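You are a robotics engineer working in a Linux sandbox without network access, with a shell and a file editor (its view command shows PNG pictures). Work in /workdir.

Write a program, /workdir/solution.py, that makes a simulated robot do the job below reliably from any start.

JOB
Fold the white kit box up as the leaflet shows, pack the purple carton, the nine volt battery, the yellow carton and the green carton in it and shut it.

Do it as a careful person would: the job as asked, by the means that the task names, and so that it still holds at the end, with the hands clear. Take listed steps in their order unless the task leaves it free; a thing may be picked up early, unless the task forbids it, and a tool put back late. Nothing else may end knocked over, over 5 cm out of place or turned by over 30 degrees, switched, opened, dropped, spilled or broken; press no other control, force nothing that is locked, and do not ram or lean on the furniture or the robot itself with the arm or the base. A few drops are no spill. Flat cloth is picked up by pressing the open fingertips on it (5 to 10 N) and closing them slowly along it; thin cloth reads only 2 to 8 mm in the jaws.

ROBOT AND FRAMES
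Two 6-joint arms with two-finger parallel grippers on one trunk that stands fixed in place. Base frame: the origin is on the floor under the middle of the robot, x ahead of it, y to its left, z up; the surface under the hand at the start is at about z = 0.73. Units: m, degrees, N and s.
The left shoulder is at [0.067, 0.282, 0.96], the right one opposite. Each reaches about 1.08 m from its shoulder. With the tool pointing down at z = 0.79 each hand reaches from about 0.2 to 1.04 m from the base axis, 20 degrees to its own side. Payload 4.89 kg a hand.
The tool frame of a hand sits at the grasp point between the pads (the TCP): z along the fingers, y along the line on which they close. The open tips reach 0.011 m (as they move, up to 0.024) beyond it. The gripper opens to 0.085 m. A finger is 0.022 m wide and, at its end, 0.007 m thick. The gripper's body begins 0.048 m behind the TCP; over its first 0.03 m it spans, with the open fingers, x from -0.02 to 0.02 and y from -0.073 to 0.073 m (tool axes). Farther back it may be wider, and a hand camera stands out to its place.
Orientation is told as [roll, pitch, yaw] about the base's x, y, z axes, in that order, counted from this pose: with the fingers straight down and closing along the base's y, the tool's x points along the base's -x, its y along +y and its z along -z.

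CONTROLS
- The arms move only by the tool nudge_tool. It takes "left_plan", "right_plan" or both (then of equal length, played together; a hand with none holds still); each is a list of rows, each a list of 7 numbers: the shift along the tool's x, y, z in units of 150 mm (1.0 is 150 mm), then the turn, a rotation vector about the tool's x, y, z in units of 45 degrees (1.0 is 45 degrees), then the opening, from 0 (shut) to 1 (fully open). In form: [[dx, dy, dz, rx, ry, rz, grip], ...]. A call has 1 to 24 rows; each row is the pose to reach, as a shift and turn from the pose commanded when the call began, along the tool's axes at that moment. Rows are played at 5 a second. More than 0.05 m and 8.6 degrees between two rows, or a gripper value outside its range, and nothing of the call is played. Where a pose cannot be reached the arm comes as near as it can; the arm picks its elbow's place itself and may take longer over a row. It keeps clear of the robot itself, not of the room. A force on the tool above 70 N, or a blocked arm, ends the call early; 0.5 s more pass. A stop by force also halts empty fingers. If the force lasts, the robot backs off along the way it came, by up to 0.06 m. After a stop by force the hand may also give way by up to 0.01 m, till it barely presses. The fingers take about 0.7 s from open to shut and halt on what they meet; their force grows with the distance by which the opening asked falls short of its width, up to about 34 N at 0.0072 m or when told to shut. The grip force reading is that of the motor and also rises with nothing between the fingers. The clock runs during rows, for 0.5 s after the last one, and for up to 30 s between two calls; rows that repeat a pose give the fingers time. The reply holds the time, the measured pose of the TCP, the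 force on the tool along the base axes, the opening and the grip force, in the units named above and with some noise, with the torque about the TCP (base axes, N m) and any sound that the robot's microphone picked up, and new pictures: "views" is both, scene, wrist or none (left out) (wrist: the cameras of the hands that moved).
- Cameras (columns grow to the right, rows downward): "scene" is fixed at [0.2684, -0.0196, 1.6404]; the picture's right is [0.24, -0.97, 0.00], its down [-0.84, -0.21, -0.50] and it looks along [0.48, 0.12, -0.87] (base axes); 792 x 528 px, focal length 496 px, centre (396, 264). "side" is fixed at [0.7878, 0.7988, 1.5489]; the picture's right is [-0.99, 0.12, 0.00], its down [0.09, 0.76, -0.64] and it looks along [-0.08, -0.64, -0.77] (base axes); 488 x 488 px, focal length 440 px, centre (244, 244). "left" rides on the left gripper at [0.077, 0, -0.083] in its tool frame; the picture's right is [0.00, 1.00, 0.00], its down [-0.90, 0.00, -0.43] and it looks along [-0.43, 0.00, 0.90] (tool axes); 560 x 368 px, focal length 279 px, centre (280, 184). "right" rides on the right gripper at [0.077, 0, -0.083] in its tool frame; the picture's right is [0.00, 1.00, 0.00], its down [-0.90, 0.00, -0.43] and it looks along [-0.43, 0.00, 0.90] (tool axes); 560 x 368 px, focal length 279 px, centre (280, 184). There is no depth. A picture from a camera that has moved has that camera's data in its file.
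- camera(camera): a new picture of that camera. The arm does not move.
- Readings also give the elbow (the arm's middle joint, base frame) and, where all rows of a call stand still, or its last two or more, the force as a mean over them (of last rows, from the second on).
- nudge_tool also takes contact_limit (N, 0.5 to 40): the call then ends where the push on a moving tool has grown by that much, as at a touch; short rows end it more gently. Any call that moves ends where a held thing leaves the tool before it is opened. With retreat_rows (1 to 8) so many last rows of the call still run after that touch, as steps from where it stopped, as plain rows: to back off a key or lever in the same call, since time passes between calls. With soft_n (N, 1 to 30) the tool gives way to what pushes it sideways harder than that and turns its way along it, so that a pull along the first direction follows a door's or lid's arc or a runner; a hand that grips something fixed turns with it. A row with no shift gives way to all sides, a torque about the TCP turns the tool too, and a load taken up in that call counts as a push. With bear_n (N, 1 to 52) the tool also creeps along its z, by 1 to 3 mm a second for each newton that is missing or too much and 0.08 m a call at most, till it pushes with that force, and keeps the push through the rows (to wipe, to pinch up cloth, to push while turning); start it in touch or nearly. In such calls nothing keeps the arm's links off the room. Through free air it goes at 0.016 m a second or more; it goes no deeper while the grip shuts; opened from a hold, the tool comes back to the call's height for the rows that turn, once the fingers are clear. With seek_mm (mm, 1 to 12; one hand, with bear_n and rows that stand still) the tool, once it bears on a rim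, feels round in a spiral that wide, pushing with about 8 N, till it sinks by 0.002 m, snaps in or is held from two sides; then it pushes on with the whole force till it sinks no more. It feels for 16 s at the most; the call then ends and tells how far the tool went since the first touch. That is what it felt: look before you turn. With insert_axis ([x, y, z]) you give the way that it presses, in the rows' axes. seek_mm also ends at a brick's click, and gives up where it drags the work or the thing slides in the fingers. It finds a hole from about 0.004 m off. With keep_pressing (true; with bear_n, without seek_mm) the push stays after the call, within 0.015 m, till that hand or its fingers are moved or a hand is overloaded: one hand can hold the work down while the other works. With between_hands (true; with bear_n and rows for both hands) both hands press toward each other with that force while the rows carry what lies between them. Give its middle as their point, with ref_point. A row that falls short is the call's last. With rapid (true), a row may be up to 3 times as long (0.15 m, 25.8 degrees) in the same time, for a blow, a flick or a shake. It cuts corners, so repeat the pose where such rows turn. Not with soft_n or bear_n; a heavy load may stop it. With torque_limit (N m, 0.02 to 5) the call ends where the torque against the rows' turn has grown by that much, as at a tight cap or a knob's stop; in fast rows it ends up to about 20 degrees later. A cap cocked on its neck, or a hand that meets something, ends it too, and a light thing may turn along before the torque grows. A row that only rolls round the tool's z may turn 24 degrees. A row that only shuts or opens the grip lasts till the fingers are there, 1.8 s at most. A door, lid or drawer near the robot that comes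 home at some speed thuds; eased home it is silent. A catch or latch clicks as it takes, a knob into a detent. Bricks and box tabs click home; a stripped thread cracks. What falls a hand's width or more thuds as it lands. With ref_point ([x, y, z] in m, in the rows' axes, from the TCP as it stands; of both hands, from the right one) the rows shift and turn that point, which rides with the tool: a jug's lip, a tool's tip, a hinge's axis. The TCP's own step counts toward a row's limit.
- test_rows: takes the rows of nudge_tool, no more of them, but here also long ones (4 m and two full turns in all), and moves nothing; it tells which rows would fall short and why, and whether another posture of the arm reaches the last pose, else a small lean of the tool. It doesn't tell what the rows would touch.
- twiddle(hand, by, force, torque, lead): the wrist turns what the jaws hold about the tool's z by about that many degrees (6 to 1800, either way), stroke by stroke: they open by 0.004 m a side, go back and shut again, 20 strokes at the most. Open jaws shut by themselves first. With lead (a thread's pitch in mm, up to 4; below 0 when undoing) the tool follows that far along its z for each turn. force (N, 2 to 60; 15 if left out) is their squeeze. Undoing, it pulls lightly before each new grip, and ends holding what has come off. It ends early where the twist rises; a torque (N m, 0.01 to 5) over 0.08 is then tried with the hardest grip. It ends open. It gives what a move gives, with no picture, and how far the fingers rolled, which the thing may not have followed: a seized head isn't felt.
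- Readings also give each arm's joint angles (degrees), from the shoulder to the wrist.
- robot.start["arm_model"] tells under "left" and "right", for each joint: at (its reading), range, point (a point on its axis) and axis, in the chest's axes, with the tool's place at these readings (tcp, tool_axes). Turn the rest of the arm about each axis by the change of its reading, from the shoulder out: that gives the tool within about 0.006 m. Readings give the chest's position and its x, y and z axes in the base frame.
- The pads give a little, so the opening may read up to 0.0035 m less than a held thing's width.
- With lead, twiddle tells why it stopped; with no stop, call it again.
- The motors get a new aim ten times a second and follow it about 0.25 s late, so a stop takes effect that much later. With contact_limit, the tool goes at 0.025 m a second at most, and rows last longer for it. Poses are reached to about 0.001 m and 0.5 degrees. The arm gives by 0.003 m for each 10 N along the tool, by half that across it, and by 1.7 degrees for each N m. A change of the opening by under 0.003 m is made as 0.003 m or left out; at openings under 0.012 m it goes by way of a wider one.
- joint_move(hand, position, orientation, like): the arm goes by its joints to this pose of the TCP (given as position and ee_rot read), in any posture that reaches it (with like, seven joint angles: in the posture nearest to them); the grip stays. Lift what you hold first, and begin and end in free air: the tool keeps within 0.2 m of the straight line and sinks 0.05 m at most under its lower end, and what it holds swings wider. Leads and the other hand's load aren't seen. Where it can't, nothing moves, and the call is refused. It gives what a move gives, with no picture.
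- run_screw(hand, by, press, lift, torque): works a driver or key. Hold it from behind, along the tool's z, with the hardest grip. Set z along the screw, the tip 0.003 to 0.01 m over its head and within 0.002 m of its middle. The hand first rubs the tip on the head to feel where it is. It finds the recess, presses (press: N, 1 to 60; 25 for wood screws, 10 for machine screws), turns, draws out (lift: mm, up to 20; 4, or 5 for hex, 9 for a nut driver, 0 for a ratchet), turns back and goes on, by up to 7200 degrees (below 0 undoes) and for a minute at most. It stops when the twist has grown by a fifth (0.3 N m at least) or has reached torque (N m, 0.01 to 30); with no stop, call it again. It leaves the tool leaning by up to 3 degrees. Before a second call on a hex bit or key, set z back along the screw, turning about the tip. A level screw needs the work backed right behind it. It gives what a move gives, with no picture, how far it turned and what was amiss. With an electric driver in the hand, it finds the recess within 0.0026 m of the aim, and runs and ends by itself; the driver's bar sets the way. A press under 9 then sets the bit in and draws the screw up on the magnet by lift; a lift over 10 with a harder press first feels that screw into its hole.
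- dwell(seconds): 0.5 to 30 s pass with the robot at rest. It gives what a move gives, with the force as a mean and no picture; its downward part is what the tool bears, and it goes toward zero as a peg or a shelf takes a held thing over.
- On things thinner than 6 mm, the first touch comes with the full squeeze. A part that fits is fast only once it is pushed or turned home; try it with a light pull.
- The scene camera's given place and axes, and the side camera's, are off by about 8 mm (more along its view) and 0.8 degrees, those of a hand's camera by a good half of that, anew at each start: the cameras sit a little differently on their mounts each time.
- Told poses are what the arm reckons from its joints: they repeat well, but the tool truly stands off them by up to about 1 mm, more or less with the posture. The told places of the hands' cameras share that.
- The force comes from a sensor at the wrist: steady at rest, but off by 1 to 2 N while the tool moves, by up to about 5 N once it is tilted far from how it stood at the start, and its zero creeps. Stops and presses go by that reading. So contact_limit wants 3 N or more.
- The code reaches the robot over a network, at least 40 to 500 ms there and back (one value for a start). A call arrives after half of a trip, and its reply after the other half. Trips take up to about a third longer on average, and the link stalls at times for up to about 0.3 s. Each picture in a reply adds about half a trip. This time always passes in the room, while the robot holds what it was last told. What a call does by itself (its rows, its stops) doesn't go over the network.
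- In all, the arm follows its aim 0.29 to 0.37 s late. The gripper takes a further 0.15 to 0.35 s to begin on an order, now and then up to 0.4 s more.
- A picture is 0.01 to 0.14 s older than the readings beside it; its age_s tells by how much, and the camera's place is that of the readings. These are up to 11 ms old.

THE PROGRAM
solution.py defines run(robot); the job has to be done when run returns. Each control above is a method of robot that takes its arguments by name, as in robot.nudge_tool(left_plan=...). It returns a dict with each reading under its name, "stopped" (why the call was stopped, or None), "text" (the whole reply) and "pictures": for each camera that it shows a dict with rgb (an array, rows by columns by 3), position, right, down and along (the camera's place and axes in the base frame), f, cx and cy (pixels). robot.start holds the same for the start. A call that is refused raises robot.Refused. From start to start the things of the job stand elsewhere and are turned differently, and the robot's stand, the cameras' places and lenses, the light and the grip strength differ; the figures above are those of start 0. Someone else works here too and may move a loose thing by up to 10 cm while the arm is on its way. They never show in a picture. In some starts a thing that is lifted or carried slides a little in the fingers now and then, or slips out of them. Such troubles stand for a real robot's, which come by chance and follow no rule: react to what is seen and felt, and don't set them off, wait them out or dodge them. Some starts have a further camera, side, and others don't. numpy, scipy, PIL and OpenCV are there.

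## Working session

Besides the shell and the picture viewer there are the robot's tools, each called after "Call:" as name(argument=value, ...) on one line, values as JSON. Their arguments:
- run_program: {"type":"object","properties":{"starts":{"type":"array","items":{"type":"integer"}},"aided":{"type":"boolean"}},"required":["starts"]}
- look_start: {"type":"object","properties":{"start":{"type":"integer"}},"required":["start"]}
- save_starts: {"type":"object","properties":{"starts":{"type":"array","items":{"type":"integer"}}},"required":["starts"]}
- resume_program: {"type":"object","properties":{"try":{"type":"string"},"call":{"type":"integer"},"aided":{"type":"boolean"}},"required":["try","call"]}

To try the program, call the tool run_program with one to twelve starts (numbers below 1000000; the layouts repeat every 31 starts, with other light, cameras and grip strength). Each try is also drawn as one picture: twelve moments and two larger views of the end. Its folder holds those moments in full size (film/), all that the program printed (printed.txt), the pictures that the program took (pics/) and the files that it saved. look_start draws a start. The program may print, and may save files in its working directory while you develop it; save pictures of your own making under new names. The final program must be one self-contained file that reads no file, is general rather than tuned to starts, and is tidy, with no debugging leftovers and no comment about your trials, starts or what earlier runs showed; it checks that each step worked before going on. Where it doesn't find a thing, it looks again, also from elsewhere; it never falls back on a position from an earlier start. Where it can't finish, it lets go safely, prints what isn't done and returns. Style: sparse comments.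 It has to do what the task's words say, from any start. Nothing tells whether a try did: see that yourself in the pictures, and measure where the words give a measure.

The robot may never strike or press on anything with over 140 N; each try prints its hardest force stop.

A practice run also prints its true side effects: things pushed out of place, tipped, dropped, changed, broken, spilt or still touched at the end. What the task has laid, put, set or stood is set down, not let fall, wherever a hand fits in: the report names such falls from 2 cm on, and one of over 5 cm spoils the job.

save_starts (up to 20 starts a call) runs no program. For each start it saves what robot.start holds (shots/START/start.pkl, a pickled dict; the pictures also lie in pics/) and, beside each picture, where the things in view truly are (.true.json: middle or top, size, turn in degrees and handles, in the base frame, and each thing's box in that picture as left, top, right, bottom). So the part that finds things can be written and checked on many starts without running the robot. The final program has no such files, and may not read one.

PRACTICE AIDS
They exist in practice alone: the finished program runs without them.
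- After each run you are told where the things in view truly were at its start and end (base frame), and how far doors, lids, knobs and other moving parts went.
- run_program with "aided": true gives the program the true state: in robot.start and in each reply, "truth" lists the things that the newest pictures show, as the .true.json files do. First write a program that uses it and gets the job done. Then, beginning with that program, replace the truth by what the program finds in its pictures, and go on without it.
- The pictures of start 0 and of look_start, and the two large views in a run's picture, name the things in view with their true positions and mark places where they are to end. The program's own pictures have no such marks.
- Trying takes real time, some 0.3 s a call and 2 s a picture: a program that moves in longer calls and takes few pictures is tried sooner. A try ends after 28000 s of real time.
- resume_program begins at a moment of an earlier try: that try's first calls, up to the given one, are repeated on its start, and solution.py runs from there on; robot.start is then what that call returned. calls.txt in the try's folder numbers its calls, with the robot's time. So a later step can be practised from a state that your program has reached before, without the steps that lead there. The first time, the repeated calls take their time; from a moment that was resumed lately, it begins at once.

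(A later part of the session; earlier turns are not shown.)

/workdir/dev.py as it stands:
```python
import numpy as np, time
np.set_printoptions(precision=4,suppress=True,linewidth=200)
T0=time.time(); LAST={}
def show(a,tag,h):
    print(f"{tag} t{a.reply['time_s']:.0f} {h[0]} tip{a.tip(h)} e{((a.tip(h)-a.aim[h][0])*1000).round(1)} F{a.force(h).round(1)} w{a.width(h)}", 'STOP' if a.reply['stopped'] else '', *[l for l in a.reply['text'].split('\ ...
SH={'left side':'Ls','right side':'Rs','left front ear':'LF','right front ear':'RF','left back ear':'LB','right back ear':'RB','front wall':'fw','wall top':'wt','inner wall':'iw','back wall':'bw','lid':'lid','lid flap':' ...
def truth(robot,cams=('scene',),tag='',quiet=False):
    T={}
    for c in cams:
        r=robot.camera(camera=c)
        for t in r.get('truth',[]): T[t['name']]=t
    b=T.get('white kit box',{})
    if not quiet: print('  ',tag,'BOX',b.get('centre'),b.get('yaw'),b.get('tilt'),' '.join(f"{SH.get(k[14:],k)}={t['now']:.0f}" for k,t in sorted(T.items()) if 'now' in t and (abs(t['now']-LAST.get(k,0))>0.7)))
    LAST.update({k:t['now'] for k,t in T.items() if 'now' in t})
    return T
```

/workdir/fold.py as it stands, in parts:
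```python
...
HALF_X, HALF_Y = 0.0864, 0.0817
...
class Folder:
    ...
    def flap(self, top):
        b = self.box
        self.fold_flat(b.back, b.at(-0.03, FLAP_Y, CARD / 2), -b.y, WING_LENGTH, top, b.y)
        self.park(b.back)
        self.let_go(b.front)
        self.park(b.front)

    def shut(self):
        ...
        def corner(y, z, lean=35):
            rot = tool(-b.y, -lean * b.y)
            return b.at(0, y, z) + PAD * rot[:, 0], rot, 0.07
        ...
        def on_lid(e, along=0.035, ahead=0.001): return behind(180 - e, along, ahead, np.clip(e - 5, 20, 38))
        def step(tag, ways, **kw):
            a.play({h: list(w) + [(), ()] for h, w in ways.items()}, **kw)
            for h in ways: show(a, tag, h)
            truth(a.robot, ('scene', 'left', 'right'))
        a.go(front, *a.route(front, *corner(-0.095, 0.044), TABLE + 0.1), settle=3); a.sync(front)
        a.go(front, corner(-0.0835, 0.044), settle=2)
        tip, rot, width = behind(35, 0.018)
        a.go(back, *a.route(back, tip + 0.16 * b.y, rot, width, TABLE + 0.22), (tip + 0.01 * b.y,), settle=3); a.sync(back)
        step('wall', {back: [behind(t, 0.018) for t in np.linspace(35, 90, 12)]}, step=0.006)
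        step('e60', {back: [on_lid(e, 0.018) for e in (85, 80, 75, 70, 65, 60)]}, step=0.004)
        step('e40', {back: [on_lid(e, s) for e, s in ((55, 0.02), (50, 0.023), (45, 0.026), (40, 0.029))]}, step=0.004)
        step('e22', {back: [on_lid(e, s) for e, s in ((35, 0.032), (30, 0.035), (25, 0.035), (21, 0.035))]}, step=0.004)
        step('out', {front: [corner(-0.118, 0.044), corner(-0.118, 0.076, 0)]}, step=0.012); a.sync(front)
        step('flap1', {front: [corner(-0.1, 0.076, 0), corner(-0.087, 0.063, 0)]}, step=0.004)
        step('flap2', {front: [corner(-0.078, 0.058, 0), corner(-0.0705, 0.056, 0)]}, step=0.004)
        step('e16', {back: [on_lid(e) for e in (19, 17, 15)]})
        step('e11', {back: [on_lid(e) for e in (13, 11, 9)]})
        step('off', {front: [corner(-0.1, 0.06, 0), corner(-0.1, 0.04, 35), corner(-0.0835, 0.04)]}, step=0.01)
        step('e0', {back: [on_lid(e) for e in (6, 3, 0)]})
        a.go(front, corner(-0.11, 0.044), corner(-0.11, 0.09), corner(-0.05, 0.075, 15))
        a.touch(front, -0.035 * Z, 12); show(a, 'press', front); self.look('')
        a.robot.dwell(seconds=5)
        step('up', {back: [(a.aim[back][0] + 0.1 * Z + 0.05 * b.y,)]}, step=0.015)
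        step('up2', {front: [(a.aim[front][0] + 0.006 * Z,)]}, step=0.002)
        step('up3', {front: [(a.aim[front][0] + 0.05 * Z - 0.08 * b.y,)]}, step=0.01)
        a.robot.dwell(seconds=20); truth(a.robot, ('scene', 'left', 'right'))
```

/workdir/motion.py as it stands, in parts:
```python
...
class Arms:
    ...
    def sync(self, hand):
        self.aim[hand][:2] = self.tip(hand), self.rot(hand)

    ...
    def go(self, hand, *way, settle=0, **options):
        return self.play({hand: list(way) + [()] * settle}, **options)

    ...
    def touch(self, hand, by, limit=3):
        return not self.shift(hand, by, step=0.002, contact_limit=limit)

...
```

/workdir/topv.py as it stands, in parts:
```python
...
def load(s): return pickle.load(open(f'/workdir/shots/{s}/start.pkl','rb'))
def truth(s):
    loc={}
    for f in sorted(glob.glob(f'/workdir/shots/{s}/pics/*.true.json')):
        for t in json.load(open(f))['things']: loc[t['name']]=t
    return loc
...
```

```bash
cd /workdir; python - <<'E'
s=open('fold.py').read()
i=s.index("        step('out'"); j=s.index("        step('e0'")
s=s[:i]+'''        def flap(elevation, fold):
            e, t = np.radians(elevation), np.radians(fold - elevation)
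            return corner(HALF_Y - 0.153 * np.cos(e) - 0.022 * np.cos(t) - 0.0015 * np.sin(t),
                          0.0494 + 0.153 * np.sin(e) - 0.022 * np.sin(t) + 0.0015 * np.cos(t), 20)
        step('out', {front: [corner(-0.125, 0.044), corner(-0.125, 0.118, 20), corner(-0.086, 0.112, 20)]}, step=0.012); a.sync(front)
        step('flap1', {front: [flap(22, t) for t in (45, 55, 65, 75)]}, step=0.003)
        step('flap2', {front: [flap(22, t) for t in (85, 95, 100)]}, step=0.003)
        step('e16', {back: [on_lid(e) for e in (19, 17, 15)], front: [flap(e, 100) for e in (20, 18, 16)]})
        step('e12', {back: [on_lid(e) for e in (13, 11, 10)], front: [flap(e, f) for e, f in ((14, 99), (13, 98), (12, 97))]})
        step('off', {front: [corner(-0.1, 0.06, 20), corner(-0.1, 0.04, 35), corner(-0.0835, 0.04)]}, step=0.01)
'''+s[j:]
s=s.replace("(35, 0.032), (30, 0.035), (25, 0.035), (21, 0.035)","(35, 0.032), (30, 0.035), (25, 0.035), (21, 0.035)")
open('fold.py','w').write(s)
E
```

```text
(no output)
```

Call:
resume_program(try="036_start14", call=399, aided=true)

```text
start 14: the program ran to its end; ended at 735 s after 71 calls; force stops 0; side effects: none; picture: runs/038_start14/film.png
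truly, at the start (base frame, m): white kit box middle [0.783, -0.067, 0.731], turned 0.0 degrees; purple carton middle [0.755, 0.301, 0.738], turned 124.0 degrees; white kit box inside top [0.783, -0.065, 0.733], turned 0.0 degrees; nine volt battery middle [0.935, 0.329, 0.739], turned -139.0 degrees; yellow carton middle [0.729, -0.305, 0.74], turned 39.0 degrees; green carton middle [0.946, -0.368, 0.739], turned 58.0 degrees; white kit box left lid wing middle [0.683, 0.143, 0.731], turned to 0.0 degrees (shut 90.0, open 0.0); white kit box lid flap middle [0.784, 0.235, 0.731], turned to 0.0 degrees (shut 90.0, open 0.0); white kit box lid middle [0.783, 0.139, 0.731], turned to 0.0 degrees (shut 90.0, open 0.0); white kit box left back ear middle [0.673, 0.039, 0.731], turned to 0.0 degrees (shut 90.0, open 0.0); white kit box inner wall middle [0.783, -0.227, 0.731], turned to 0.0 degrees (shut 90.0, open 0.0); white kit box wall top middle [0.783, -0.2, 0.731], turned to -0.0 degrees (shut 90.0, open 0.0); white kit box back wall middle [0.783, 0.039, 0.731], turned to -0.0 degrees (shut 90.0, open 0.0); white kit box left front ear middle [0.672, -0.174, 0.731], turned to -0.0 degrees (shut 90.0, open 0.0); white kit box front wall middle [0.783, -0.173, 0.731], turned to -0.0 degrees (shut 90.0, open 0.0); white kit box right lid wing middle [0.884, 0.142, 0.731], turned to 0.0 degrees (shut 90.0, open 0.0)
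truly, at the end (base frame, m): white kit box middle [0.701, -0.07, 0.731], turned 0.0 degrees; purple carton middle [0.667, -0.044, 0.741], turned -180.0 degrees; white kit box inside top [0.701, -0.068, 0.733], turned 0.0 degrees; nine volt battery middle [0.666, -0.102, 0.742], turned -179.0 degrees; yellow carton middle [0.738, -0.099, 0.743], turned 0.0 degrees; green carton middle [0.738, -0.042, 0.742], turned 1.0 degrees; white kit box lid flap middle [0.701, -0.002, 0.932], turned to 37.7 degrees (shut 90.0, open 0.0); white kit box lid middle [0.701, 0.027, 0.845], turned to 49.0 degrees (shut 90.0, open 0.0); white kit box right lid wing middle [0.78, 0.008, 0.844], turned to 98.4 degrees (shut 90.0, open 0.0); white kit box left lid wing middle [0.62, 0.008, 0.844], turned to 93.7 degrees (shut 90.0, open 0.0); white kit box wall top middle [0.701, -0.149, 0.78], turned to 85.7 degrees (shut 90.0, open 0.0); white kit box front wall middle [0.701, -0.152, 0.756], turned to 89.4 degrees (shut 90.0, open 0.0); white kit box inner wall middle [0.701, -0.145, 0.756], turned to 93.4 degrees (shut 90.0, open 0.0); white kit box back wall middle [0.701, 0.026, 0.75], turned to 51.8 degrees (shut 90.0, open 0.0); white kit box right back ear middle [0.761, 0.008, 0.756], turned to 89.7 degrees (shut 90.0, open 0.0); white kit box left back ear middle [0.641, 0.008, 0.756], turned to 90.1 degrees (shut 90.0, open 0.0)
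truly, parts that move: white kit box left lid wing turns from 90 (shut) to 0 (open) degrees: 0 at the start, 0 to 93.7 on the way, 93.7 at the end; white kit box lid flap turns from 90 (shut) to 0 (open) degrees: 0 at the start, 0 to 59.5 on the way, 37.7 at the end; white kit box lid turns from 90 (shut) to 0 (open) degrees: 0 at the start, 0 to 88.4 on the way, 49 at the end; white kit box left back ear turns from 90 (shut) to 0 (open) degrees: 0 at the start, 0 to 95.1 on the way, 90.1 at the end; white kit box inner wall turns from 90 (shut) to 0 (open) degrees: 0 at the start, 0 to 93.4 on the way, 93.4 at the end; white kit box wall top turns from 90 (shut) to 0 (open) degrees: -0 at the start, -0 to 85.9 on the way, 85.7 at the end; white kit box back wall turns from 90 (shut) to 0 (open) degrees: -0 at the start, -0 to 91.1 on the way, 51.8 at the end; white kit box left front ear turns from 90 (shut) to 0 (open) degrees: -0 at the start, -0 to -0 on the way, -0 at the end
0.076, 0.731] 0.0 0 bw=45 fw=89 iw=93 LB=95 Ls=89 lid=20 flap=49 RB=97 Rw=99 Rs=89 wt=86
wall t662 l tip[0.7007 0.0154 0.7908] e[-0.3 -0.4  0. ] F[2.2 1.9 2.4] w0.0707 
    BOX [0.701, -0.076, 0.731] 0.0 0 bw=80 Lw=94 lid=31
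e60 t665 l tip[0.7009 0.0059 0.7897] e[-0.1  0.3  0.6] F[3.  2.1 3.7] w0.0707 
    BOX [0.701, -0.077, 0.731] 0.0 0 bw=87 lid=37
e40 t668 l tip[ 0.7007 -0.0078  0.7929] e[-0.3 -0.2 -0. ] F[2.3 2.1 2.6] w0.0707 
    BOX [0.701, -0.077, 0.731] 0.0 0 bw=91 lid=49
e22 t671 l tip[ 0.7008 -0.0171  0.7897] e[-0.2  0.   0. ] F[0.3 1.8 3.1] w0.0707 
    BOX [0.701, -0.077, 0.731] 0.0 0 lid=68
out t675 r tip[ 0.7012 -0.1731  0.8383] e[ 0.2 -0.7  0.1] F[-0.2 -1.1  0.8] w0.0683 
    BOX [0.701, -0.077, 0.731] 0.0 0 lid=69
flap1 t679 r tip[ 0.7009 -0.1612  0.8165] e[-0.1 -0.2  0.3] F[ 0.2 -3.   1.6] w0.0687 
    BOX [0.701, -0.077, 0.731] 0.0 0 bw=88 lid=74 flap=54
flap2 t682 r tip[ 0.7006 -0.153   0.8126] e[-0.4 -0.4  0.9] F[ 0.1 -3.8  1.6] w0.0687 
    BOX [0.701, -0.074, 0.731] 0.0 0 bw=86 lid=79
e16 t684 l tip[ 0.7005 -0.0189  0.7873] e[-0.5 -0.5  1.1] F[0.3 0.8 5.3] w0.0707 
e16 t684 r tip[ 0.7006 -0.1554  0.7965] e[-0.4  0.1  0.5] F[ 0.1 -1.5  1. ] w0.0683 
    BOX [0.701, -0.074, 0.731] 0.0 0 bw=87 lid=85 flap=51
e12 t686 l tip[ 0.7006 -0.0195  0.7858] e[-0.4 -0.3  2.5] F[0.5 0.6 8.2] w0.0711 
e12 t686 r tip[ 0.7008 -0.1582  0.7864] e[-0.2 -0.5  0.8] F[ 0.9 -1.3  3. ] w0.0687 
    BOX [0.701, -0.074, 0.731] 0.0 0 lid=88 flap=39
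off t689 r tip[ 0.7013 -0.1717  0.765 ] e[ 0.3 -3.2  1.3] F[ -0.1 -10.1   3.6] w0.0694 
    BOX [0.701, -0.07, 0.731] 0.0 0 bw=91 fw=91 lid=83 flap=58
e0 t692 l tip[ 0.7018 -0.0188  0.7854] e[0.8 1.2 8.2] F[-0.4  6.5 19.8] w0.0731 
    BOX [0.701, -0.07, 0.731] 0.0 0 flap=60
press t698 r tip[ 0.7016 -0.1375  0.7885] e[0. 0. 0.] F[-0.3 -1.2  3.4] w0.0687 STOP stopped in row 12 (right hand): the force on the tool changed by as much as was asked; the commanded pose now lies on the row's line, as far along as the tool got
    BOX [0.701, -0.07, 0.731] 0.0 0 fw=90 lid=87 flap=19
up t707 l tip[0.7016 0.0305 0.884 ] e[0.6 0.5 6.8] F[1.  0.7 0.8] w0.0697 
    BOX [0.701, -0.07, 0.731] 0.0 0 flap=20
up2 t710 r tip[ 0.7009 -0.1369  0.7939] e[-0.7  0.6 -0.6] F[ 0.  -0.8  0.6] w0.0687 
    BOX [0.701, -0.07, 0.731] 0.0 0 bw=90 lid=86 flap=34
up3 t713 r tip[ 0.7006 -0.2167  0.8438] e[-1.   0.8 -0.7] F[-0.2 -0.5  0.1] w0.0683 
    BOX [0.701, -0.07, 0.731] 0.0 0 bw=52 LB=90 lid=49 flap=38 RB=90
    BOX [0.701, -0.07, 0.731] 0.0 0
```

```bash
cd /workdir; python - <<'E'
s=open('fold.py').read()
i=s.index("        step('e40'"); j=s.index("        a.go(front, corner(-0.11, 0.044), corner(-0.11, 0.09)")
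s=s[:i]+'''        step('e40', {back: [on_lid(e, s) for e, s in ((55, 0.021), (50, 0.025), (45, 0.029), (40, 0.033))]}, step=0.004)
        step('e22', {back: [on_lid(e, s) for e, s in ((35, 0.038), (30, 0.043), (25, 0.048), (21, 0.052))]}, step=0.004)
        step('out', {front: [corner(-0.118, 0.044), corner(-0.118, 0.076, 0)]}, step=0.012); a.sync(front)
        step('flap1', {front: [corner(-0.1, 0.076, 0), corner(-0.087, 0.063, 0)]}, step=0.004)
        step('flap2', {front: [corner(-0.078, 0.058, 0), corner(-0.0705, 0.0555, 0)]}, step=0.004)
        step('e12', {back: [on_lid(e, 0.052) for e in (19, 16, 13)], front: [()]}, step=0.002)
        step('e6', {back: [on_lid(e, 0.052) for e in (11, 9, 7)], front: [()]}, step=0.002)
        step('e3', {back: [on_lid(e, 0.052) for e in (5, 3)], front: [()]}, step=0.002)
        step('off', {front: [corner(-0.1, 0.06, 0)]}, step=0.005)
        step('e0', {back: [on_lid(e, 0.052) for e in (3, 0)]})
        a.go(front, corner(-0.1, 0.09, 0), corner(-0.05, 0.075, 15))
'''+s[s.index("        a.touch(front, -0.035 * Z, 12)"):]
open('fold.py','w').write(s)
E
```

```text
(no output)
```

Call:
resume_program(try="036_start14", call=399, aided=true)

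```text
start 14: the program ran to its end; ended at 734 s after 75 calls; force stops 0; side effects: none; picture: runs/039_start14/film.png
truly, at the start (base frame, m): white kit box middle [0.783, -0.067, 0.731], turned 0.0 degrees; purple carton middle [0.755, 0.301, 0.738], turned 124.0 degrees; white kit box inside top [0.783, -0.065, 0.733], turned 0.0 degrees; nine volt battery middle [0.935, 0.329, 0.739], turned -139.0 degrees; yellow carton middle [0.729, -0.305, 0.74], turned 39.0 degrees; green carton middle [0.946, -0.368, 0.739], turned 58.0 degrees; white kit box left lid wing middle [0.683, 0.143, 0.731], turned to 0.0 degrees (shut 90.0, open 0.0); white kit box lid flap middle [0.784, 0.235, 0.731], turned to 0.0 degrees (shut 90.0, open 0.0); white kit box lid middle [0.783, 0.139, 0.731], turned to 0.0 degrees (shut 90.0, open 0.0); white kit box left back ear middle [0.673, 0.039, 0.731], turned to 0.0 degrees (shut 90.0, open 0.0); white kit box inner wall middle [0.783, -0.227, 0.731], turned to 0.0 degrees (shut 90.0, open 0.0); white kit box wall top middle [0.783, -0.2, 0.731], turned to -0.0 degrees (shut 90.0, open 0.0); white kit box back wall middle [0.783, 0.039, 0.731], turned to -0.0 degrees (shut 90.0, open 0.0); white kit box left front ear middle [0.672, -0.174, 0.731], turned to -0.0 degrees (shut 90.0, open 0.0); white kit box front wall middle [0.783, -0.173, 0.731], turned to -0.0 degrees (shut 90.0, open 0.0); white kit box right lid wing middle [0.884, 0.142, 0.731], turned to 0.0 degrees (shut 90.0, open 0.0)
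truly, at the end (base frame, m): white kit box middle [0.703, -0.077, 0.731], turned 0.0 degrees; white kit box wall top middle [0.702, -0.155, 0.78], turned to 85.8 degrees (shut 90.0, open 0.0); white kit box front wall middle [0.702, -0.158, 0.756], turned to 89.4 degrees (shut 90.0, open 0.0); white kit box inner wall middle [0.702, -0.151, 0.756], turned to 93.3 degrees (shut 90.0, open 0.0); white kit box lid flap middle [0.702, -0.147, 0.753], turned to 85.4 degrees (shut 90.0, open 0.0); white kit box back wall middle [0.703, 0.006, 0.756], turned to 88.1 degrees (shut 90.0, open 0.0); white kit box lid middle [0.703, -0.07, 0.776], turned to 94.4 degrees (shut 90.0, open 0.0); white kit box left lid wing middle [0.622, -0.072, 0.758], turned to 93.7 degrees (shut 90.0, open 0.0); white kit box right lid wing middle [0.782, -0.073, 0.758], turned to 99.0 degrees (shut 90.0, open 0.0); white kit box left side middle [0.616, -0.076, 0.756], turned to 89.7 degrees (shut 90.0, open 0.0); white kit box right side middle [0.789, -0.077, 0.756], turned to 89.8 degrees (shut 90.0, open 0.0)
truly, parts that move: white kit box left lid wing turns from 90 (shut) to 0 (open) degrees: 0 at the start, 0 to 93.7 on the way, 93.7 at the end; white kit box lid flap turns from 90 (shut) to 0 (open) degrees: 0 at the start, 0 to 100.5 on the way, 85.4 at the end; white kit box lid turns from 90 (shut) to 0 (open) degrees: 0 at the start, 0 to 94.4 on the way, 94.4 at the end; white kit box left back ear turns from 90 (shut) to 0 (open) degrees: 0 at the start, 0 to 95.1 on the way, 95.1 at the end; white kit box inner wall turns from 90 (shut) to 0 (open) degrees: 0 at the start, 0 to 93.3 on the way, 93.3 at the end; white kit box wall top turns from 90 (shut) to 0 (open) degrees: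 -0 at the start, -0 to 85.9 on the way, 85.8 at the end; white kit box back wall turns from 90 (shut) to 0 (open) degrees: -0 at the start, -0 to 90.7 on the way, 88.1 at the end; white kit box left front ear turns from 90 (shut) to 0 (open) degrees: -0 at the start, -0 to -0 on the way, -0 at the end
=29
e60 t665 l tip[0.7011 0.0059 0.7902] e[0.1 0.2 1.1] F[2.8 2.  3.7] w0.0707 
    BOX [0.701, -0.076, 0.731] 0.0 0 bw=87 lid=38
e40 t668 l tip[ 0.7009 -0.0111  0.7964] e[-0.1 -0.5  0.8] F[1.9 2.1 2.5] w0.0707 
    BOX [0.701, -0.076, 0.731] 0.0 0 bw=91 lid=48
e22 t671 l tip[ 0.7009 -0.0332  0.7967] e[-0.1 -0.2  1. ] F[1.4 2.3 2.2] w0.0707 
    BOX [0.701, -0.076, 0.731] 0.0 0 lid=67
out t674 r tip[ 0.7012 -0.205   0.8068] e[ 0.2 -0.   0.8] F[-0.3 -0.6 -0.6] w0.0683 
    BOX [0.701, -0.076, 0.731] 0.0 0 
flap1 t678 r tip[ 0.7014 -0.1742  0.7931] e[ 0.4 -0.2  0.1] F[-0.4 -2.1 -0.4] w0.0683 
    BOX [0.701, -0.076, 0.731] 0.0 0 lid=67 flap=71
flap2 t681 r tip[ 0.7008 -0.1577  0.7853] e[-0.2 -0.2 -0.2] F[-0.8 -3.4 -1.1] w0.0704 
    BOX [0.701, -0.076, 0.731] 0.0 0 flap=98
e12 t684 l tip[ 0.7012 -0.0345  0.7945] e[0.2 0.8 5.6] F[ 0.1  3.4 11.7] w0.0707 
e12 t684 r tip[ 0.7008 -0.1578  0.7852] e[-0.2 -0.3 -0.3] F[-0.5 -3.3 -1.9] w0.07 
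    BOX [0.701, -0.076, 0.731] 0.0 0 lid=70 flap=100
e6 t686 l tip[ 0.7012 -0.0356  0.7896] e[0.2 0.8 6.1] F[-0.1  3.8 14.6] w0.0717 
e6 t686 r tip[ 0.7008 -0.1585  0.7853] e[-0.2 -1.  -0.2] F[-0.4 -4.  -2.1] w0.07 
    BOX [0.701, -0.076, 0.731] 0.0 0 lid=79 flap=99
e3 t688 l tip[ 0.7017 -0.0358  0.7881] e[0.7 1.  8.2] F[-1.1  4.7 18.2] w0.0724 
e3 t688 r tip[ 0.7007 -0.159   0.785 ] e[-0.3 -1.5 -0.5] F[-0.3 -5.  -2.8] w0.07 
    BOX [0.701, -0.076, 0.731] 0.0 0 lid=82 flap=97
off t690 r tip[ 0.7013 -0.1762  0.7891] e[0. 0. 0.] F[-0.1 -0.2  0. ] w0.0704 STOP stopped in row 5 (left hand): the held thing left the tool; the commanded pose is now the measured one
    BOX [0.703, -0.076, 0.731] 0.0 0 Ls=90 lid=92 flap=88 Rs=90
e0 t692 l tip[ 0.7011 -0.037   0.7832] e[ 0.1 -0.1  6. ] F[1.5 2.5 9.4] w0.0707 
    BOX [0.703, -0.076, 0.731] 0.0 0 
press t698 r tip[ 0.7014 -0.1363  0.7772] e[0. 0. 0.] F[-1.1 -0.2  3.3] w0.0704 STOP stopped in row 18 (right hand): the force on the tool changed by as much as was asked; the commanded pose now lies on the row's line, as far along as the tool got
    BOX [0.703, -0.077, 0.731] 0.0 0 
up t707 l tip[0.7015 0.0133 0.8829] e[0.5 0.2 5.7] F[1.  0.7 0.8] w0.07 
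    BOX [0.703, -0.077, 0.731] 0.0 0 
up2 t709 r tip[ 0.7013 -0.1366  0.782 ] e[-0.1 -0.3 -1.2] F[-0.1 -0.9  0.1] w0.0704 
    BOX [0.703, -0.077, 0.731] 0.0 0 bw=88 lid=94 flap=85
up3 t712 r tip[ 0.701  -0.2163  0.8328] e[-0.4 -0.  -0.4] F[-0.2 -0.5  0. ] w0.0704 
    BOX [0.703, -0.077, 0.731] 0.0 0 
    BOX [0.703, -0.077, 0.731] 0.0 0
```

View /workdir/runs/039_start14/film.png

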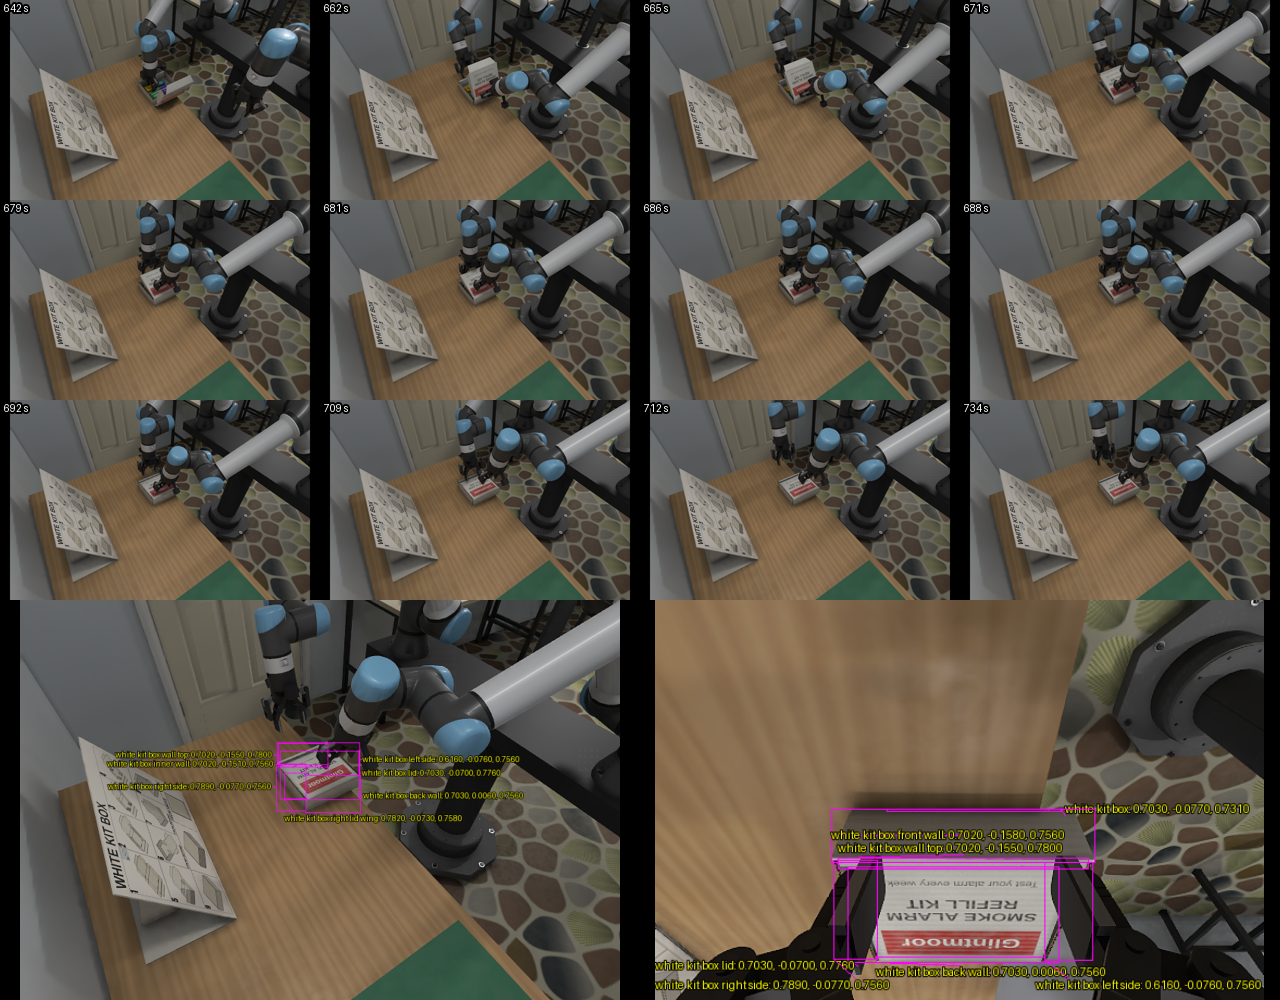

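```bash
cd /workdir
cp fold.py /tmp/fold_039.py; cat topv.py clear.py fake.py dry.py
```

```text
import pickle,json,glob,numpy as np,cv2
def load(s): return pickle.load(open(f'/workdir/shots/{s}/start.pkl','rb'))
def truth(s):
    loc={}
    for f in sorted(glob.glob(f'/workdir/shots/{s}/pics/*.true.json')):
        for t in json.load(open(f))['things']: loc[t['name']]=t
    return loc
def proj(c,P):
    d=P-np.array(c['position']); z=d@np.array(c['along'])
    return np.stack([c['cx']+c['f']*(d@np.array(c['right']))/z,c['cy']+c['f']*(d@np.array(c['down']))/z],-1)
def top(c,x0,x1,y0,y1,res,z=0.73):
    xs=np.arange(x1,x0,-res); ys=np.arange(y1,y0,-res)
    P=np.stack([*np.meshgrid(xs,ys,indexing='ij'),np.full((len(xs),len(ys)),z)],-1)
    uv=proj(c,P).astype(np.float32)
    return cv2.remap(np.asarray(c['rgb']),uv[...,0],uv[...,1],cv2.INTER_LINEAR)
if __name__=='__main__':
    ims=[]
    for s in range(31):
        st=load(s); res=0.004
        im=top(st['pictures']['scene'],0.4,1.3,-0.65,0.65,res).copy()
        f=lambda x,y:(int((0.65-y)/res),int((1.3-x)/res))
        for y,col in((0.42,(255,0,0)),(-0.42,(0,255,255))): cv2.circle(im,f(0.06,y),int(0.925/res),col,1)
        cv2.putText(im,str(s),(5,20),0,0.7,(255,255,0),2); ims.append(im)
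    ims+= [ims[0]*0]*5
    M=np.vstack([np.hstack(ims[i*6:i*6+6]) for i in range(6)])
    cv2.imwrite('/tmp/a.png',M[:-len(ims[0])//8,:,::-1])
import numpy as np, kin
from motion import *
def caps(h,tip,R,w):
    p=tip-tip_reach(w)*R[:,2]
    q,m,k=kin.ik(h,p,R); n=-k['n']*SIDE[h]; S=kin.SH[h]; e=k['elbow']; z=R[:,2]; x=R[:,0]; y=R[:,1]; W=k['W']; u=k['u']
    t=p+0.0237*z; hw=0.045+0.014*w/0.085
    C={'upper':(S+0.138*n,e+0.138*n,0.05),'elbow':(e+0.02*n,e+0.14*n,0.055),'fore':(e,k['p4'],0.04),'w1':(k['p4']-0.02*n,k['p4']+0.12*n,0.04),
       'w2':(k['p5']-0.01*u,k['p5']+0.11*u,0.04),'w3':(W-0.02*z,t-0.13*z,0.04),'link':(t-0.085*z-hw*y,t-0.085*z+hw*y,0.02),
       'cam':(t-0.122*z+0.085*x-0.01*y,t-0.122*z+0.085*x+0.01*y,0.022),'blk':(t-0.122*z-0.035*x,t-0.122*z+0.07*x,0.022),
       'f1':(tip-0.011*z+(w/2+0.002)*y,t-0.06*z+(w/2+0.01)*y,0.012),'f2':(tip-0.011*z-(w/2+0.002)*y,t-0.06*z-(w/2+0.01)*y,0.012)}
    return C,q,m
def segd(a,b,c,d):
    u=b-a; v=d-c; w=a-c; A=u@u;B=u@v;Cc=v@v;D=u@w;E=v@w; den=A*Cc-B*B
    s=np.clip((B*E-Cc*D)/den,0,1) if den>1e-12 else 0.
    t=np.clip((B*s+E)/Cc,0,1); s=np.clip((B*t-D)/A,0,1)
    return np.linalg.norm(w+s*u-t*v)
def clearance(L,Rr):
    a,ql,ml=caps('left',*L); b,qr,mr=caps('right',*Rr)
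    best=min((segd(*a[i][:2],*b[j][:2])-a[i][2]-b[j][2],i,j) for i in a for j in b)
    return best,ml,mr,ql,qr
if __name__=='__main__':
    c=np.array([0.726,-0.068,0.73])
    hold=(c+[0.03,0,0.006],tool(-X,20*X),0.085)
    R=tool(-X,-40*X); 
    for p in ([0.555,-0.047,0.868],[0.56,-0.068,0.72],[0.58,-0.068,0.72],[0.58,-0.02,0.72]):
        print(p,clearance((np.array(p),R,0),hold)[:3])
    for l in (12,20,30):
        print(l,clearance((c+[-0.07,0,0.025],tool(-X,-l*X),0),hold)[:3],clearance((c+[-0.1,0,0.04],tool(-X,-l*X),0),hold)[:3])
    print('far',clearance((c+[-0.05,0,0.006],tool(-X,-20*X),0.085),(c+[0.068,0,0.025],tool(-X),0))[:3])
"""Dry run: a robot that follows its rows exactly; logs clearances and reach margins per stage."""
import numpy as np, sys, collections
from scipy.spatial.transform import Rotation as Rot
from motion import *
import clear, kin
GRIP={'link','cam','blk','f1','f2'}
class Fake:
    def __init__(s):
        s.p={'left':np.array([0.6,0.33,0.95]),'right':np.array([0.6,-0.33,0.95])}; s.R={h:DOWN.copy() for h in HANDS}; s.w={h:0.085 for h in HANDS}
        s.t=0; s.start=s.reply(); s.stage=''; s.log=collections.OrderedDict()
    def reply(s,stopped=None):
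        d={'stopped':stopped,'text':'','time_s':s.t,'pictures':{}}
        for h in HANDS:
            d[h+'_position']=s.p[h].copy(); d[h+'_ee_rot']=Rot.from_matrix(s.R[h]@DOWN).as_euler('xyz',degrees=True); d[h+'_width']=s.w[h]; d[h+'_wrist_force']=np.zeros(3)
        return d
    def note(s):
        C={};L=s.log.setdefault(s.stage,dict(arm=(9,),grip=(9,),left=9,right=9,q6=0,q5=180,low=9))
        for h in HANDS:
            C[h],q,m=clear.caps(h,s.p[h]+tip_reach(s.w[h])*s.R[h][:,2],s.R[h],s.w[h]); L[h]=min(L[h],m); L['low']=min(L['low'],9,*[min(c[0][2],c[1][2])-c[2]-0.73 for k,c in C[h].items() if k not in('f1','f2') and max(c[0][0],c[1][0])>0.6]); L['q6']=max(L['q6'],abs(q[5])); L['q5']=min(L['q5'],q[4],180-q[4])
        for i,a in C['left'].items():
            for j,b in C['right'].items():
                if np.linalg.norm(a[0]+a[1]-b[0]-b[1])>1.0: continue
                d=clear.segd(*a[:2],*b[:2])-a[2]-b[2]; k='grip' if (i in GRIP or j in GRIP) and not {i,j}&{'upper','elbow','fore'} else 'arm'
                L[k]=min(L[k],(round(float(d),3),i,j))
    def nudge_tool(s,left_plan=None,right_plan=None,**kw):
        P={h:p for h,p in (('left',left_plan),('right',right_plan)) if p}; n=len(next(iter(P.values()))); o={h:(s.p[h].copy(),s.R[h].copy()) for h in P}
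        stop=kw.get('contact_limit',99)<10
        for h in P:
            r=np.vstack([np.zeros(7),P[h]])
            assert np.linalg.norm(np.diff(r[:,:3],axis=0),axis=1).max()*0.15<=0.05,(s.stage,'step')
            rr=Rot.from_rotvec(r[:,3:6]*45,degrees=True); assert np.degrees((rr[:-1].inv()*rr[1:]).magnitude()).max()<=8.6,(s.stage,'turn')
        for i in range(n//2+1 if stop else n):
            for h in P:
                r=np.array(P[h][i]); s.p[h]=o[h][0]+o[h][1]@r[:3]*0.15; s.R[h]=o[h][1]@Rot.from_rotvec(r[3:6]*45,degrees=True).as_matrix(); s.w[h]=r[6]*0.085
            s.note(); s.t+=0.2
        s.t+=0.8
        return s.reply('touch' if stop else None)
    def dwell(s,seconds): s.t+=seconds; return s.reply()
    def camera(s,camera): return s.reply()
    def report(s):
        for k,L in s.log.items(): print(f"{k:10s} arm{L['arm']} grip{L['grip']} reach L{L['left']:.3f} R{L['right']:.3f} q6 {L['q6']:.0f} q5 {L['q5']:.0f} low {L['low']:.3f}")
        print('time',round(s.t))
import sys,io,contextlib
from fake import *
import fold
def dry(c,yaw,stages):
    r=Fake(); a=Arms(r); f=fold.Folder(a,fold.Frame(c,heading(yaw+90)))
    with contextlib.redirect_stdout(io.StringIO()):
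        for h in HANDS: f.park(h)
        for st in stages:
            r.stage=st; eval('f.'+st)
    print('---',c,yaw); r.report()
if __name__=='__main__':
    for c in eval(sys.argv[1]): dry(c[:2],c[2] if len(c)>2 else 0,sys.argv[2:])
```

```bash
cd /workdir; python topv.py; python - <<'E'
from topv import *
for s in range(31):
    T=truth(s); st=load(s)
    b=T.get('white kit box')
    print(s,'side' if 'side' in st['pictures'] else '    ',b and (b['centre'][:2],b['yaw']),' '.join(f"{k[0]}({T[k]['centre'][0]:.2f},{T[k]['centre'][1]:.2f})" for k in ('purple carton','nine volt battery','yellow carton','green carton') if k in T), 'L',np.round(st['left_position'],2),'R',np.round(st['right_position'],2), np.round(st['left_ee_rot']),np.round(st['right_ee_rot']))
E
```

```text
0 side ([0.7, 0.089], -20.0) p(1.06,0.30) n(0.98,0.43) y(0.74,-0.23) g(0.50,-0.04) L [0.54 0.31 1.04] R [ 0.64 -0.2   0.99] [0. 0. 0.] [ 0.  0. -0.]
1 side ([0.807, -0.085], -6.0) p(0.70,0.22) n(0.81,0.39) y(0.81,-0.35) g(0.98,-0.35) L [0.6  0.22 0.98] R [ 0.54 -0.25  1.06] [0. 0. 0.] [0. 0. 0.]
2 side ([0.821, -0.085], 33.0) p(0.74,0.27) n(0.87,0.35) y(1.06,-0.31) g(0.71,-0.32) L [0.59 0.24 1.02] R [ 0.6  -0.31  1.06] [ 0. -0.  0.] [ 0.  0. -0.]
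3 side ([0.826, 0.022], 141.0) p(0.81,0.40) n(0.74,0.32) y(0.66,-0.32) g(0.83,-0.29) L [0.61 0.33 1.04] R [ 0.54 -0.16  1.06] [0. 0. 0.] [ 0.  0. -0.]
4 side ([0.8, -0.065], -8.0) p(1.05,0.30) n(0.74,0.45) y(0.86,-0.32) g(0.99,-0.30) L [0.67 0.29 0.96] R [ 0.38 -0.62  1.05] [0. 0. 0.] [0. 0. 0.]
5 side ([0.77, -0.026], 7.0) p(0.71,0.35) n(0.86,0.29) y(0.69,-0.30) g(0.86,-0.27) L [0.63 0.24 1.  ] R [ 0.58 -0.18  1.07] [0. 0. 0.] [0. 0. 0.]
6 side ([0.744, 0.046], -32.0) p(0.67,0.45) n(0.86,0.41) y(0.77,-0.22) g(0.91,-0.20) L [0.62 0.35 1.02] R [ 0.66 -0.17  1.01] [0. 0. 0.] [0. 0. 0.]
7 side ([0.802, -0.063], 8.0) p(0.93,0.31) n(0.67,0.26) y(0.67,-0.29) g(0.87,-0.33) L [0.69 0.24 0.99] R [ 0.55 -0.28  1.05] [ 0.  0. -0.] [0. 0. 0.]
8 side ([0.814, -0.147], 26.0) p(0.74,0.32) n(0.75,0.22) y(0.71,-0.39) g(0.89,-0.38) L [0.55 0.11 1.02] R [ 0.5  -0.35  1.01] [0. 0. 0.] [0. 0. 0.]
9 side ([0.768, -0.161], 19.0) p(1.00,0.22) n(0.89,0.22) y(0.76,-0.41) g(0.86,-0.41) L [0.41 0.57 1.12] R [ 0.65 -0.41  1.01] [0. 0. 0.] [0. 0. 0.]
10 side ([0.757, 0.058], -13.0) p(0.63,0.33) n(0.76,0.44) y(0.76,-0.20) g(0.86,-0.17) L [0.55 0.34 1.03] R [ 0.67 -0.21  1.  ] [0. 0. 0.] [-0.  0.  0.]
11 side ([0.819, -0.097], 21.0) p(0.84,0.34) n(0.90,0.20) y(0.66,-0.14) g(0.98,-0.34) L [0.64 0.32 0.99] R [ 0.71 -0.38  0.97] [0. 0. 0.] [0. 0. 0.]
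12 side ([0.707, -0.146], -1.0) p(0.75,0.31) n(0.86,0.18) y(0.86,-0.36) g(0.70,-0.40) L [0.55 0.13 1.06] R [ 0.57 -0.39  0.97] [0. 0. 0.] [0. 0. 0.]
13 side ([0.761, -0.006], -31.0) p(0.86,0.38) n(0.72,0.32) y(0.71,-0.31) g(0.86,-0.25) L [0.69 0.29 1.04] R [ 0.66 -0.3   1.06] [0. 0. 0.] [0. 0. 0.]
14 side ([0.783, -0.067], 0.0) p(0.76,0.30) n(0.94,0.33) y(0.73,-0.30) g(0.95,-0.37) L [0.61 0.22 0.99] R [ 0.71 -0.37  1.03] [ 0.  0. -0.] [-0. -0.  0.]
15 side ([0.777, -0.089], 19.0) p(0.92,0.31) n(0.70,0.39) y(0.80,-0.37) g(0.92,-0.36) L [0.61 0.18 1.01] R [ 0.61 -0.26  0.99] [0. 0. 0.] [-0.  0.  0.]
16 side ([0.774, -0.025], -34.0) p(0.66,0.34) n(0.82,0.32) y(0.67,-0.32) g(0.79,-0.27) L [0.58 0.23 1.  ] R [ 0.67 -0.27  1.06] [0. 0. 0.] [0. 0. 0.]
17 side ([0.751, -0.052], 1.0) p(0.71,0.40) n(0.81,0.37) y(0.79,-0.36) g(0.68,-0.32) L [0.59 0.3  1.  ] R [ 0.69 -0.38  0.98] [0. 0. 0.] [0. 0. 0.]
18 side ([0.785, -0.08], 15.0) p(0.92,0.28) n(0.76,0.37) y(0.76,-0.35) g(0.87,-0.36) L [0.6  0.19 1.04] R [ 0.59 -0.25  1.06] [ 0. -0.  0.] [0. 0. 0.]
19 side ([0.842, -0.226], 27.0) p(0.73,0.31) n(0.88,0.17) y(0.69,-0.40) g(0.87,-0.47) L [0.54 0.15 1.  ] R [ 0.6  -0.33  1.03] [0. 0. 0.] [0. 0. 0.]
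20 side ([0.858, 0.061], 142.0) p(0.78,0.34) n(0.89,0.40) y(0.79,-0.27) g(0.91,-0.28) L [0.37 0.64 1.  ] R [ 0.68 -0.28  1.01] [ 0. -0.  0.] [0. 0. 0.]
21 side ([0.788, -0.074], -28.0) p(0.68,0.27) n(0.97,0.29) y(0.62,-0.04) g(0.90,-0.36) L [0.69 0.29 1.05] R [ 0.59 -0.32  1.05] [0. 0. 0.] [0. 0. 0.]
22 side ([0.812, 0.038], 26.0) p(0.67,0.44) n(0.89,0.42) y(0.64,-0.10) g(0.73,-0.23) L [0.62 0.38 1.05] R [ 0.62 -0.23  1.04] [0. 0. 0.] [0. 0. 0.]
23 side ([0.772, 0.057], 0.0) p(0.71,0.42) n(0.99,0.32) y(0.70,-0.22) g(0.86,-0.24) L [0.66 0.41 1.  ] R [ 0.57 -0.17  0.99] [ 0.  0. -0.] [0. 0. 0.]
24 side ([0.822, -0.165], -4.0) p(0.79,0.32) n(0.84,0.25) y(0.65,-0.34) g(0.91,-0.42) L [0.54 0.15 1.03] R [ 0.53 -0.29  1.07] [0. 0. 0.] [0. 0. 0.]
25 side ([0.77, -0.043], -6.0) p(0.99,0.30) n(0.91,0.34) y(0.77,-0.41) g(0.93,-0.38) L [0.61 0.2  1.05] R [ 0.6  -0.3   1.02] [0. 0. 0.] [0. 0. 0.]
26 side ([0.759, -0.169], -42.0) p(0.71,0.33) n(0.71,0.11) y(0.71,-0.42) g(0.90,-0.38) L [0.55 0.13 1.04] R [ 0.49 -0.34  1.03] [0. 0. 0.] [0. 0. 0.]
27 side ([0.715, 0.001], 1.0) p(0.75,0.39) n(0.89,0.26) y(0.98,-0.23) g(0.79,-0.26) L [0.55 0.28 1.04] R [ 0.69 -0.33  1.01] [0. 0. 0.] [0. 0. 0.]
28 side ([0.783, 0.025], -6.0) p(0.75,0.50) n(0.63,0.24) y(0.68,-0.28) g(0.93,-0.22) L [0.55 0.24 1.  ] R [ 0.6  -0.25  1.05] [ 0. -0.  0.] [0. 0. 0.]
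29 side ([0.821, -0.106], 3.0) p(0.77,0.42) n(0.62,0.12) y(0.66,-0.34) g(0.93,-0.35) L [0.62 0.26 1.04] R [ 0.68 -0.29  1.06] [0. 0. 0.] [ 0. -0. -0.]
30 side ([0.833, -0.106], 26.0) p(0.83,0.35) n(0.72,0.35) y(0.72,-0.36) g(0.82,-0.38) L [0.66 0.19 0.99] R [ 0.68 -0.34  1.  ] [ 0. -0.  0.] [ 0.  0. -0.]
```

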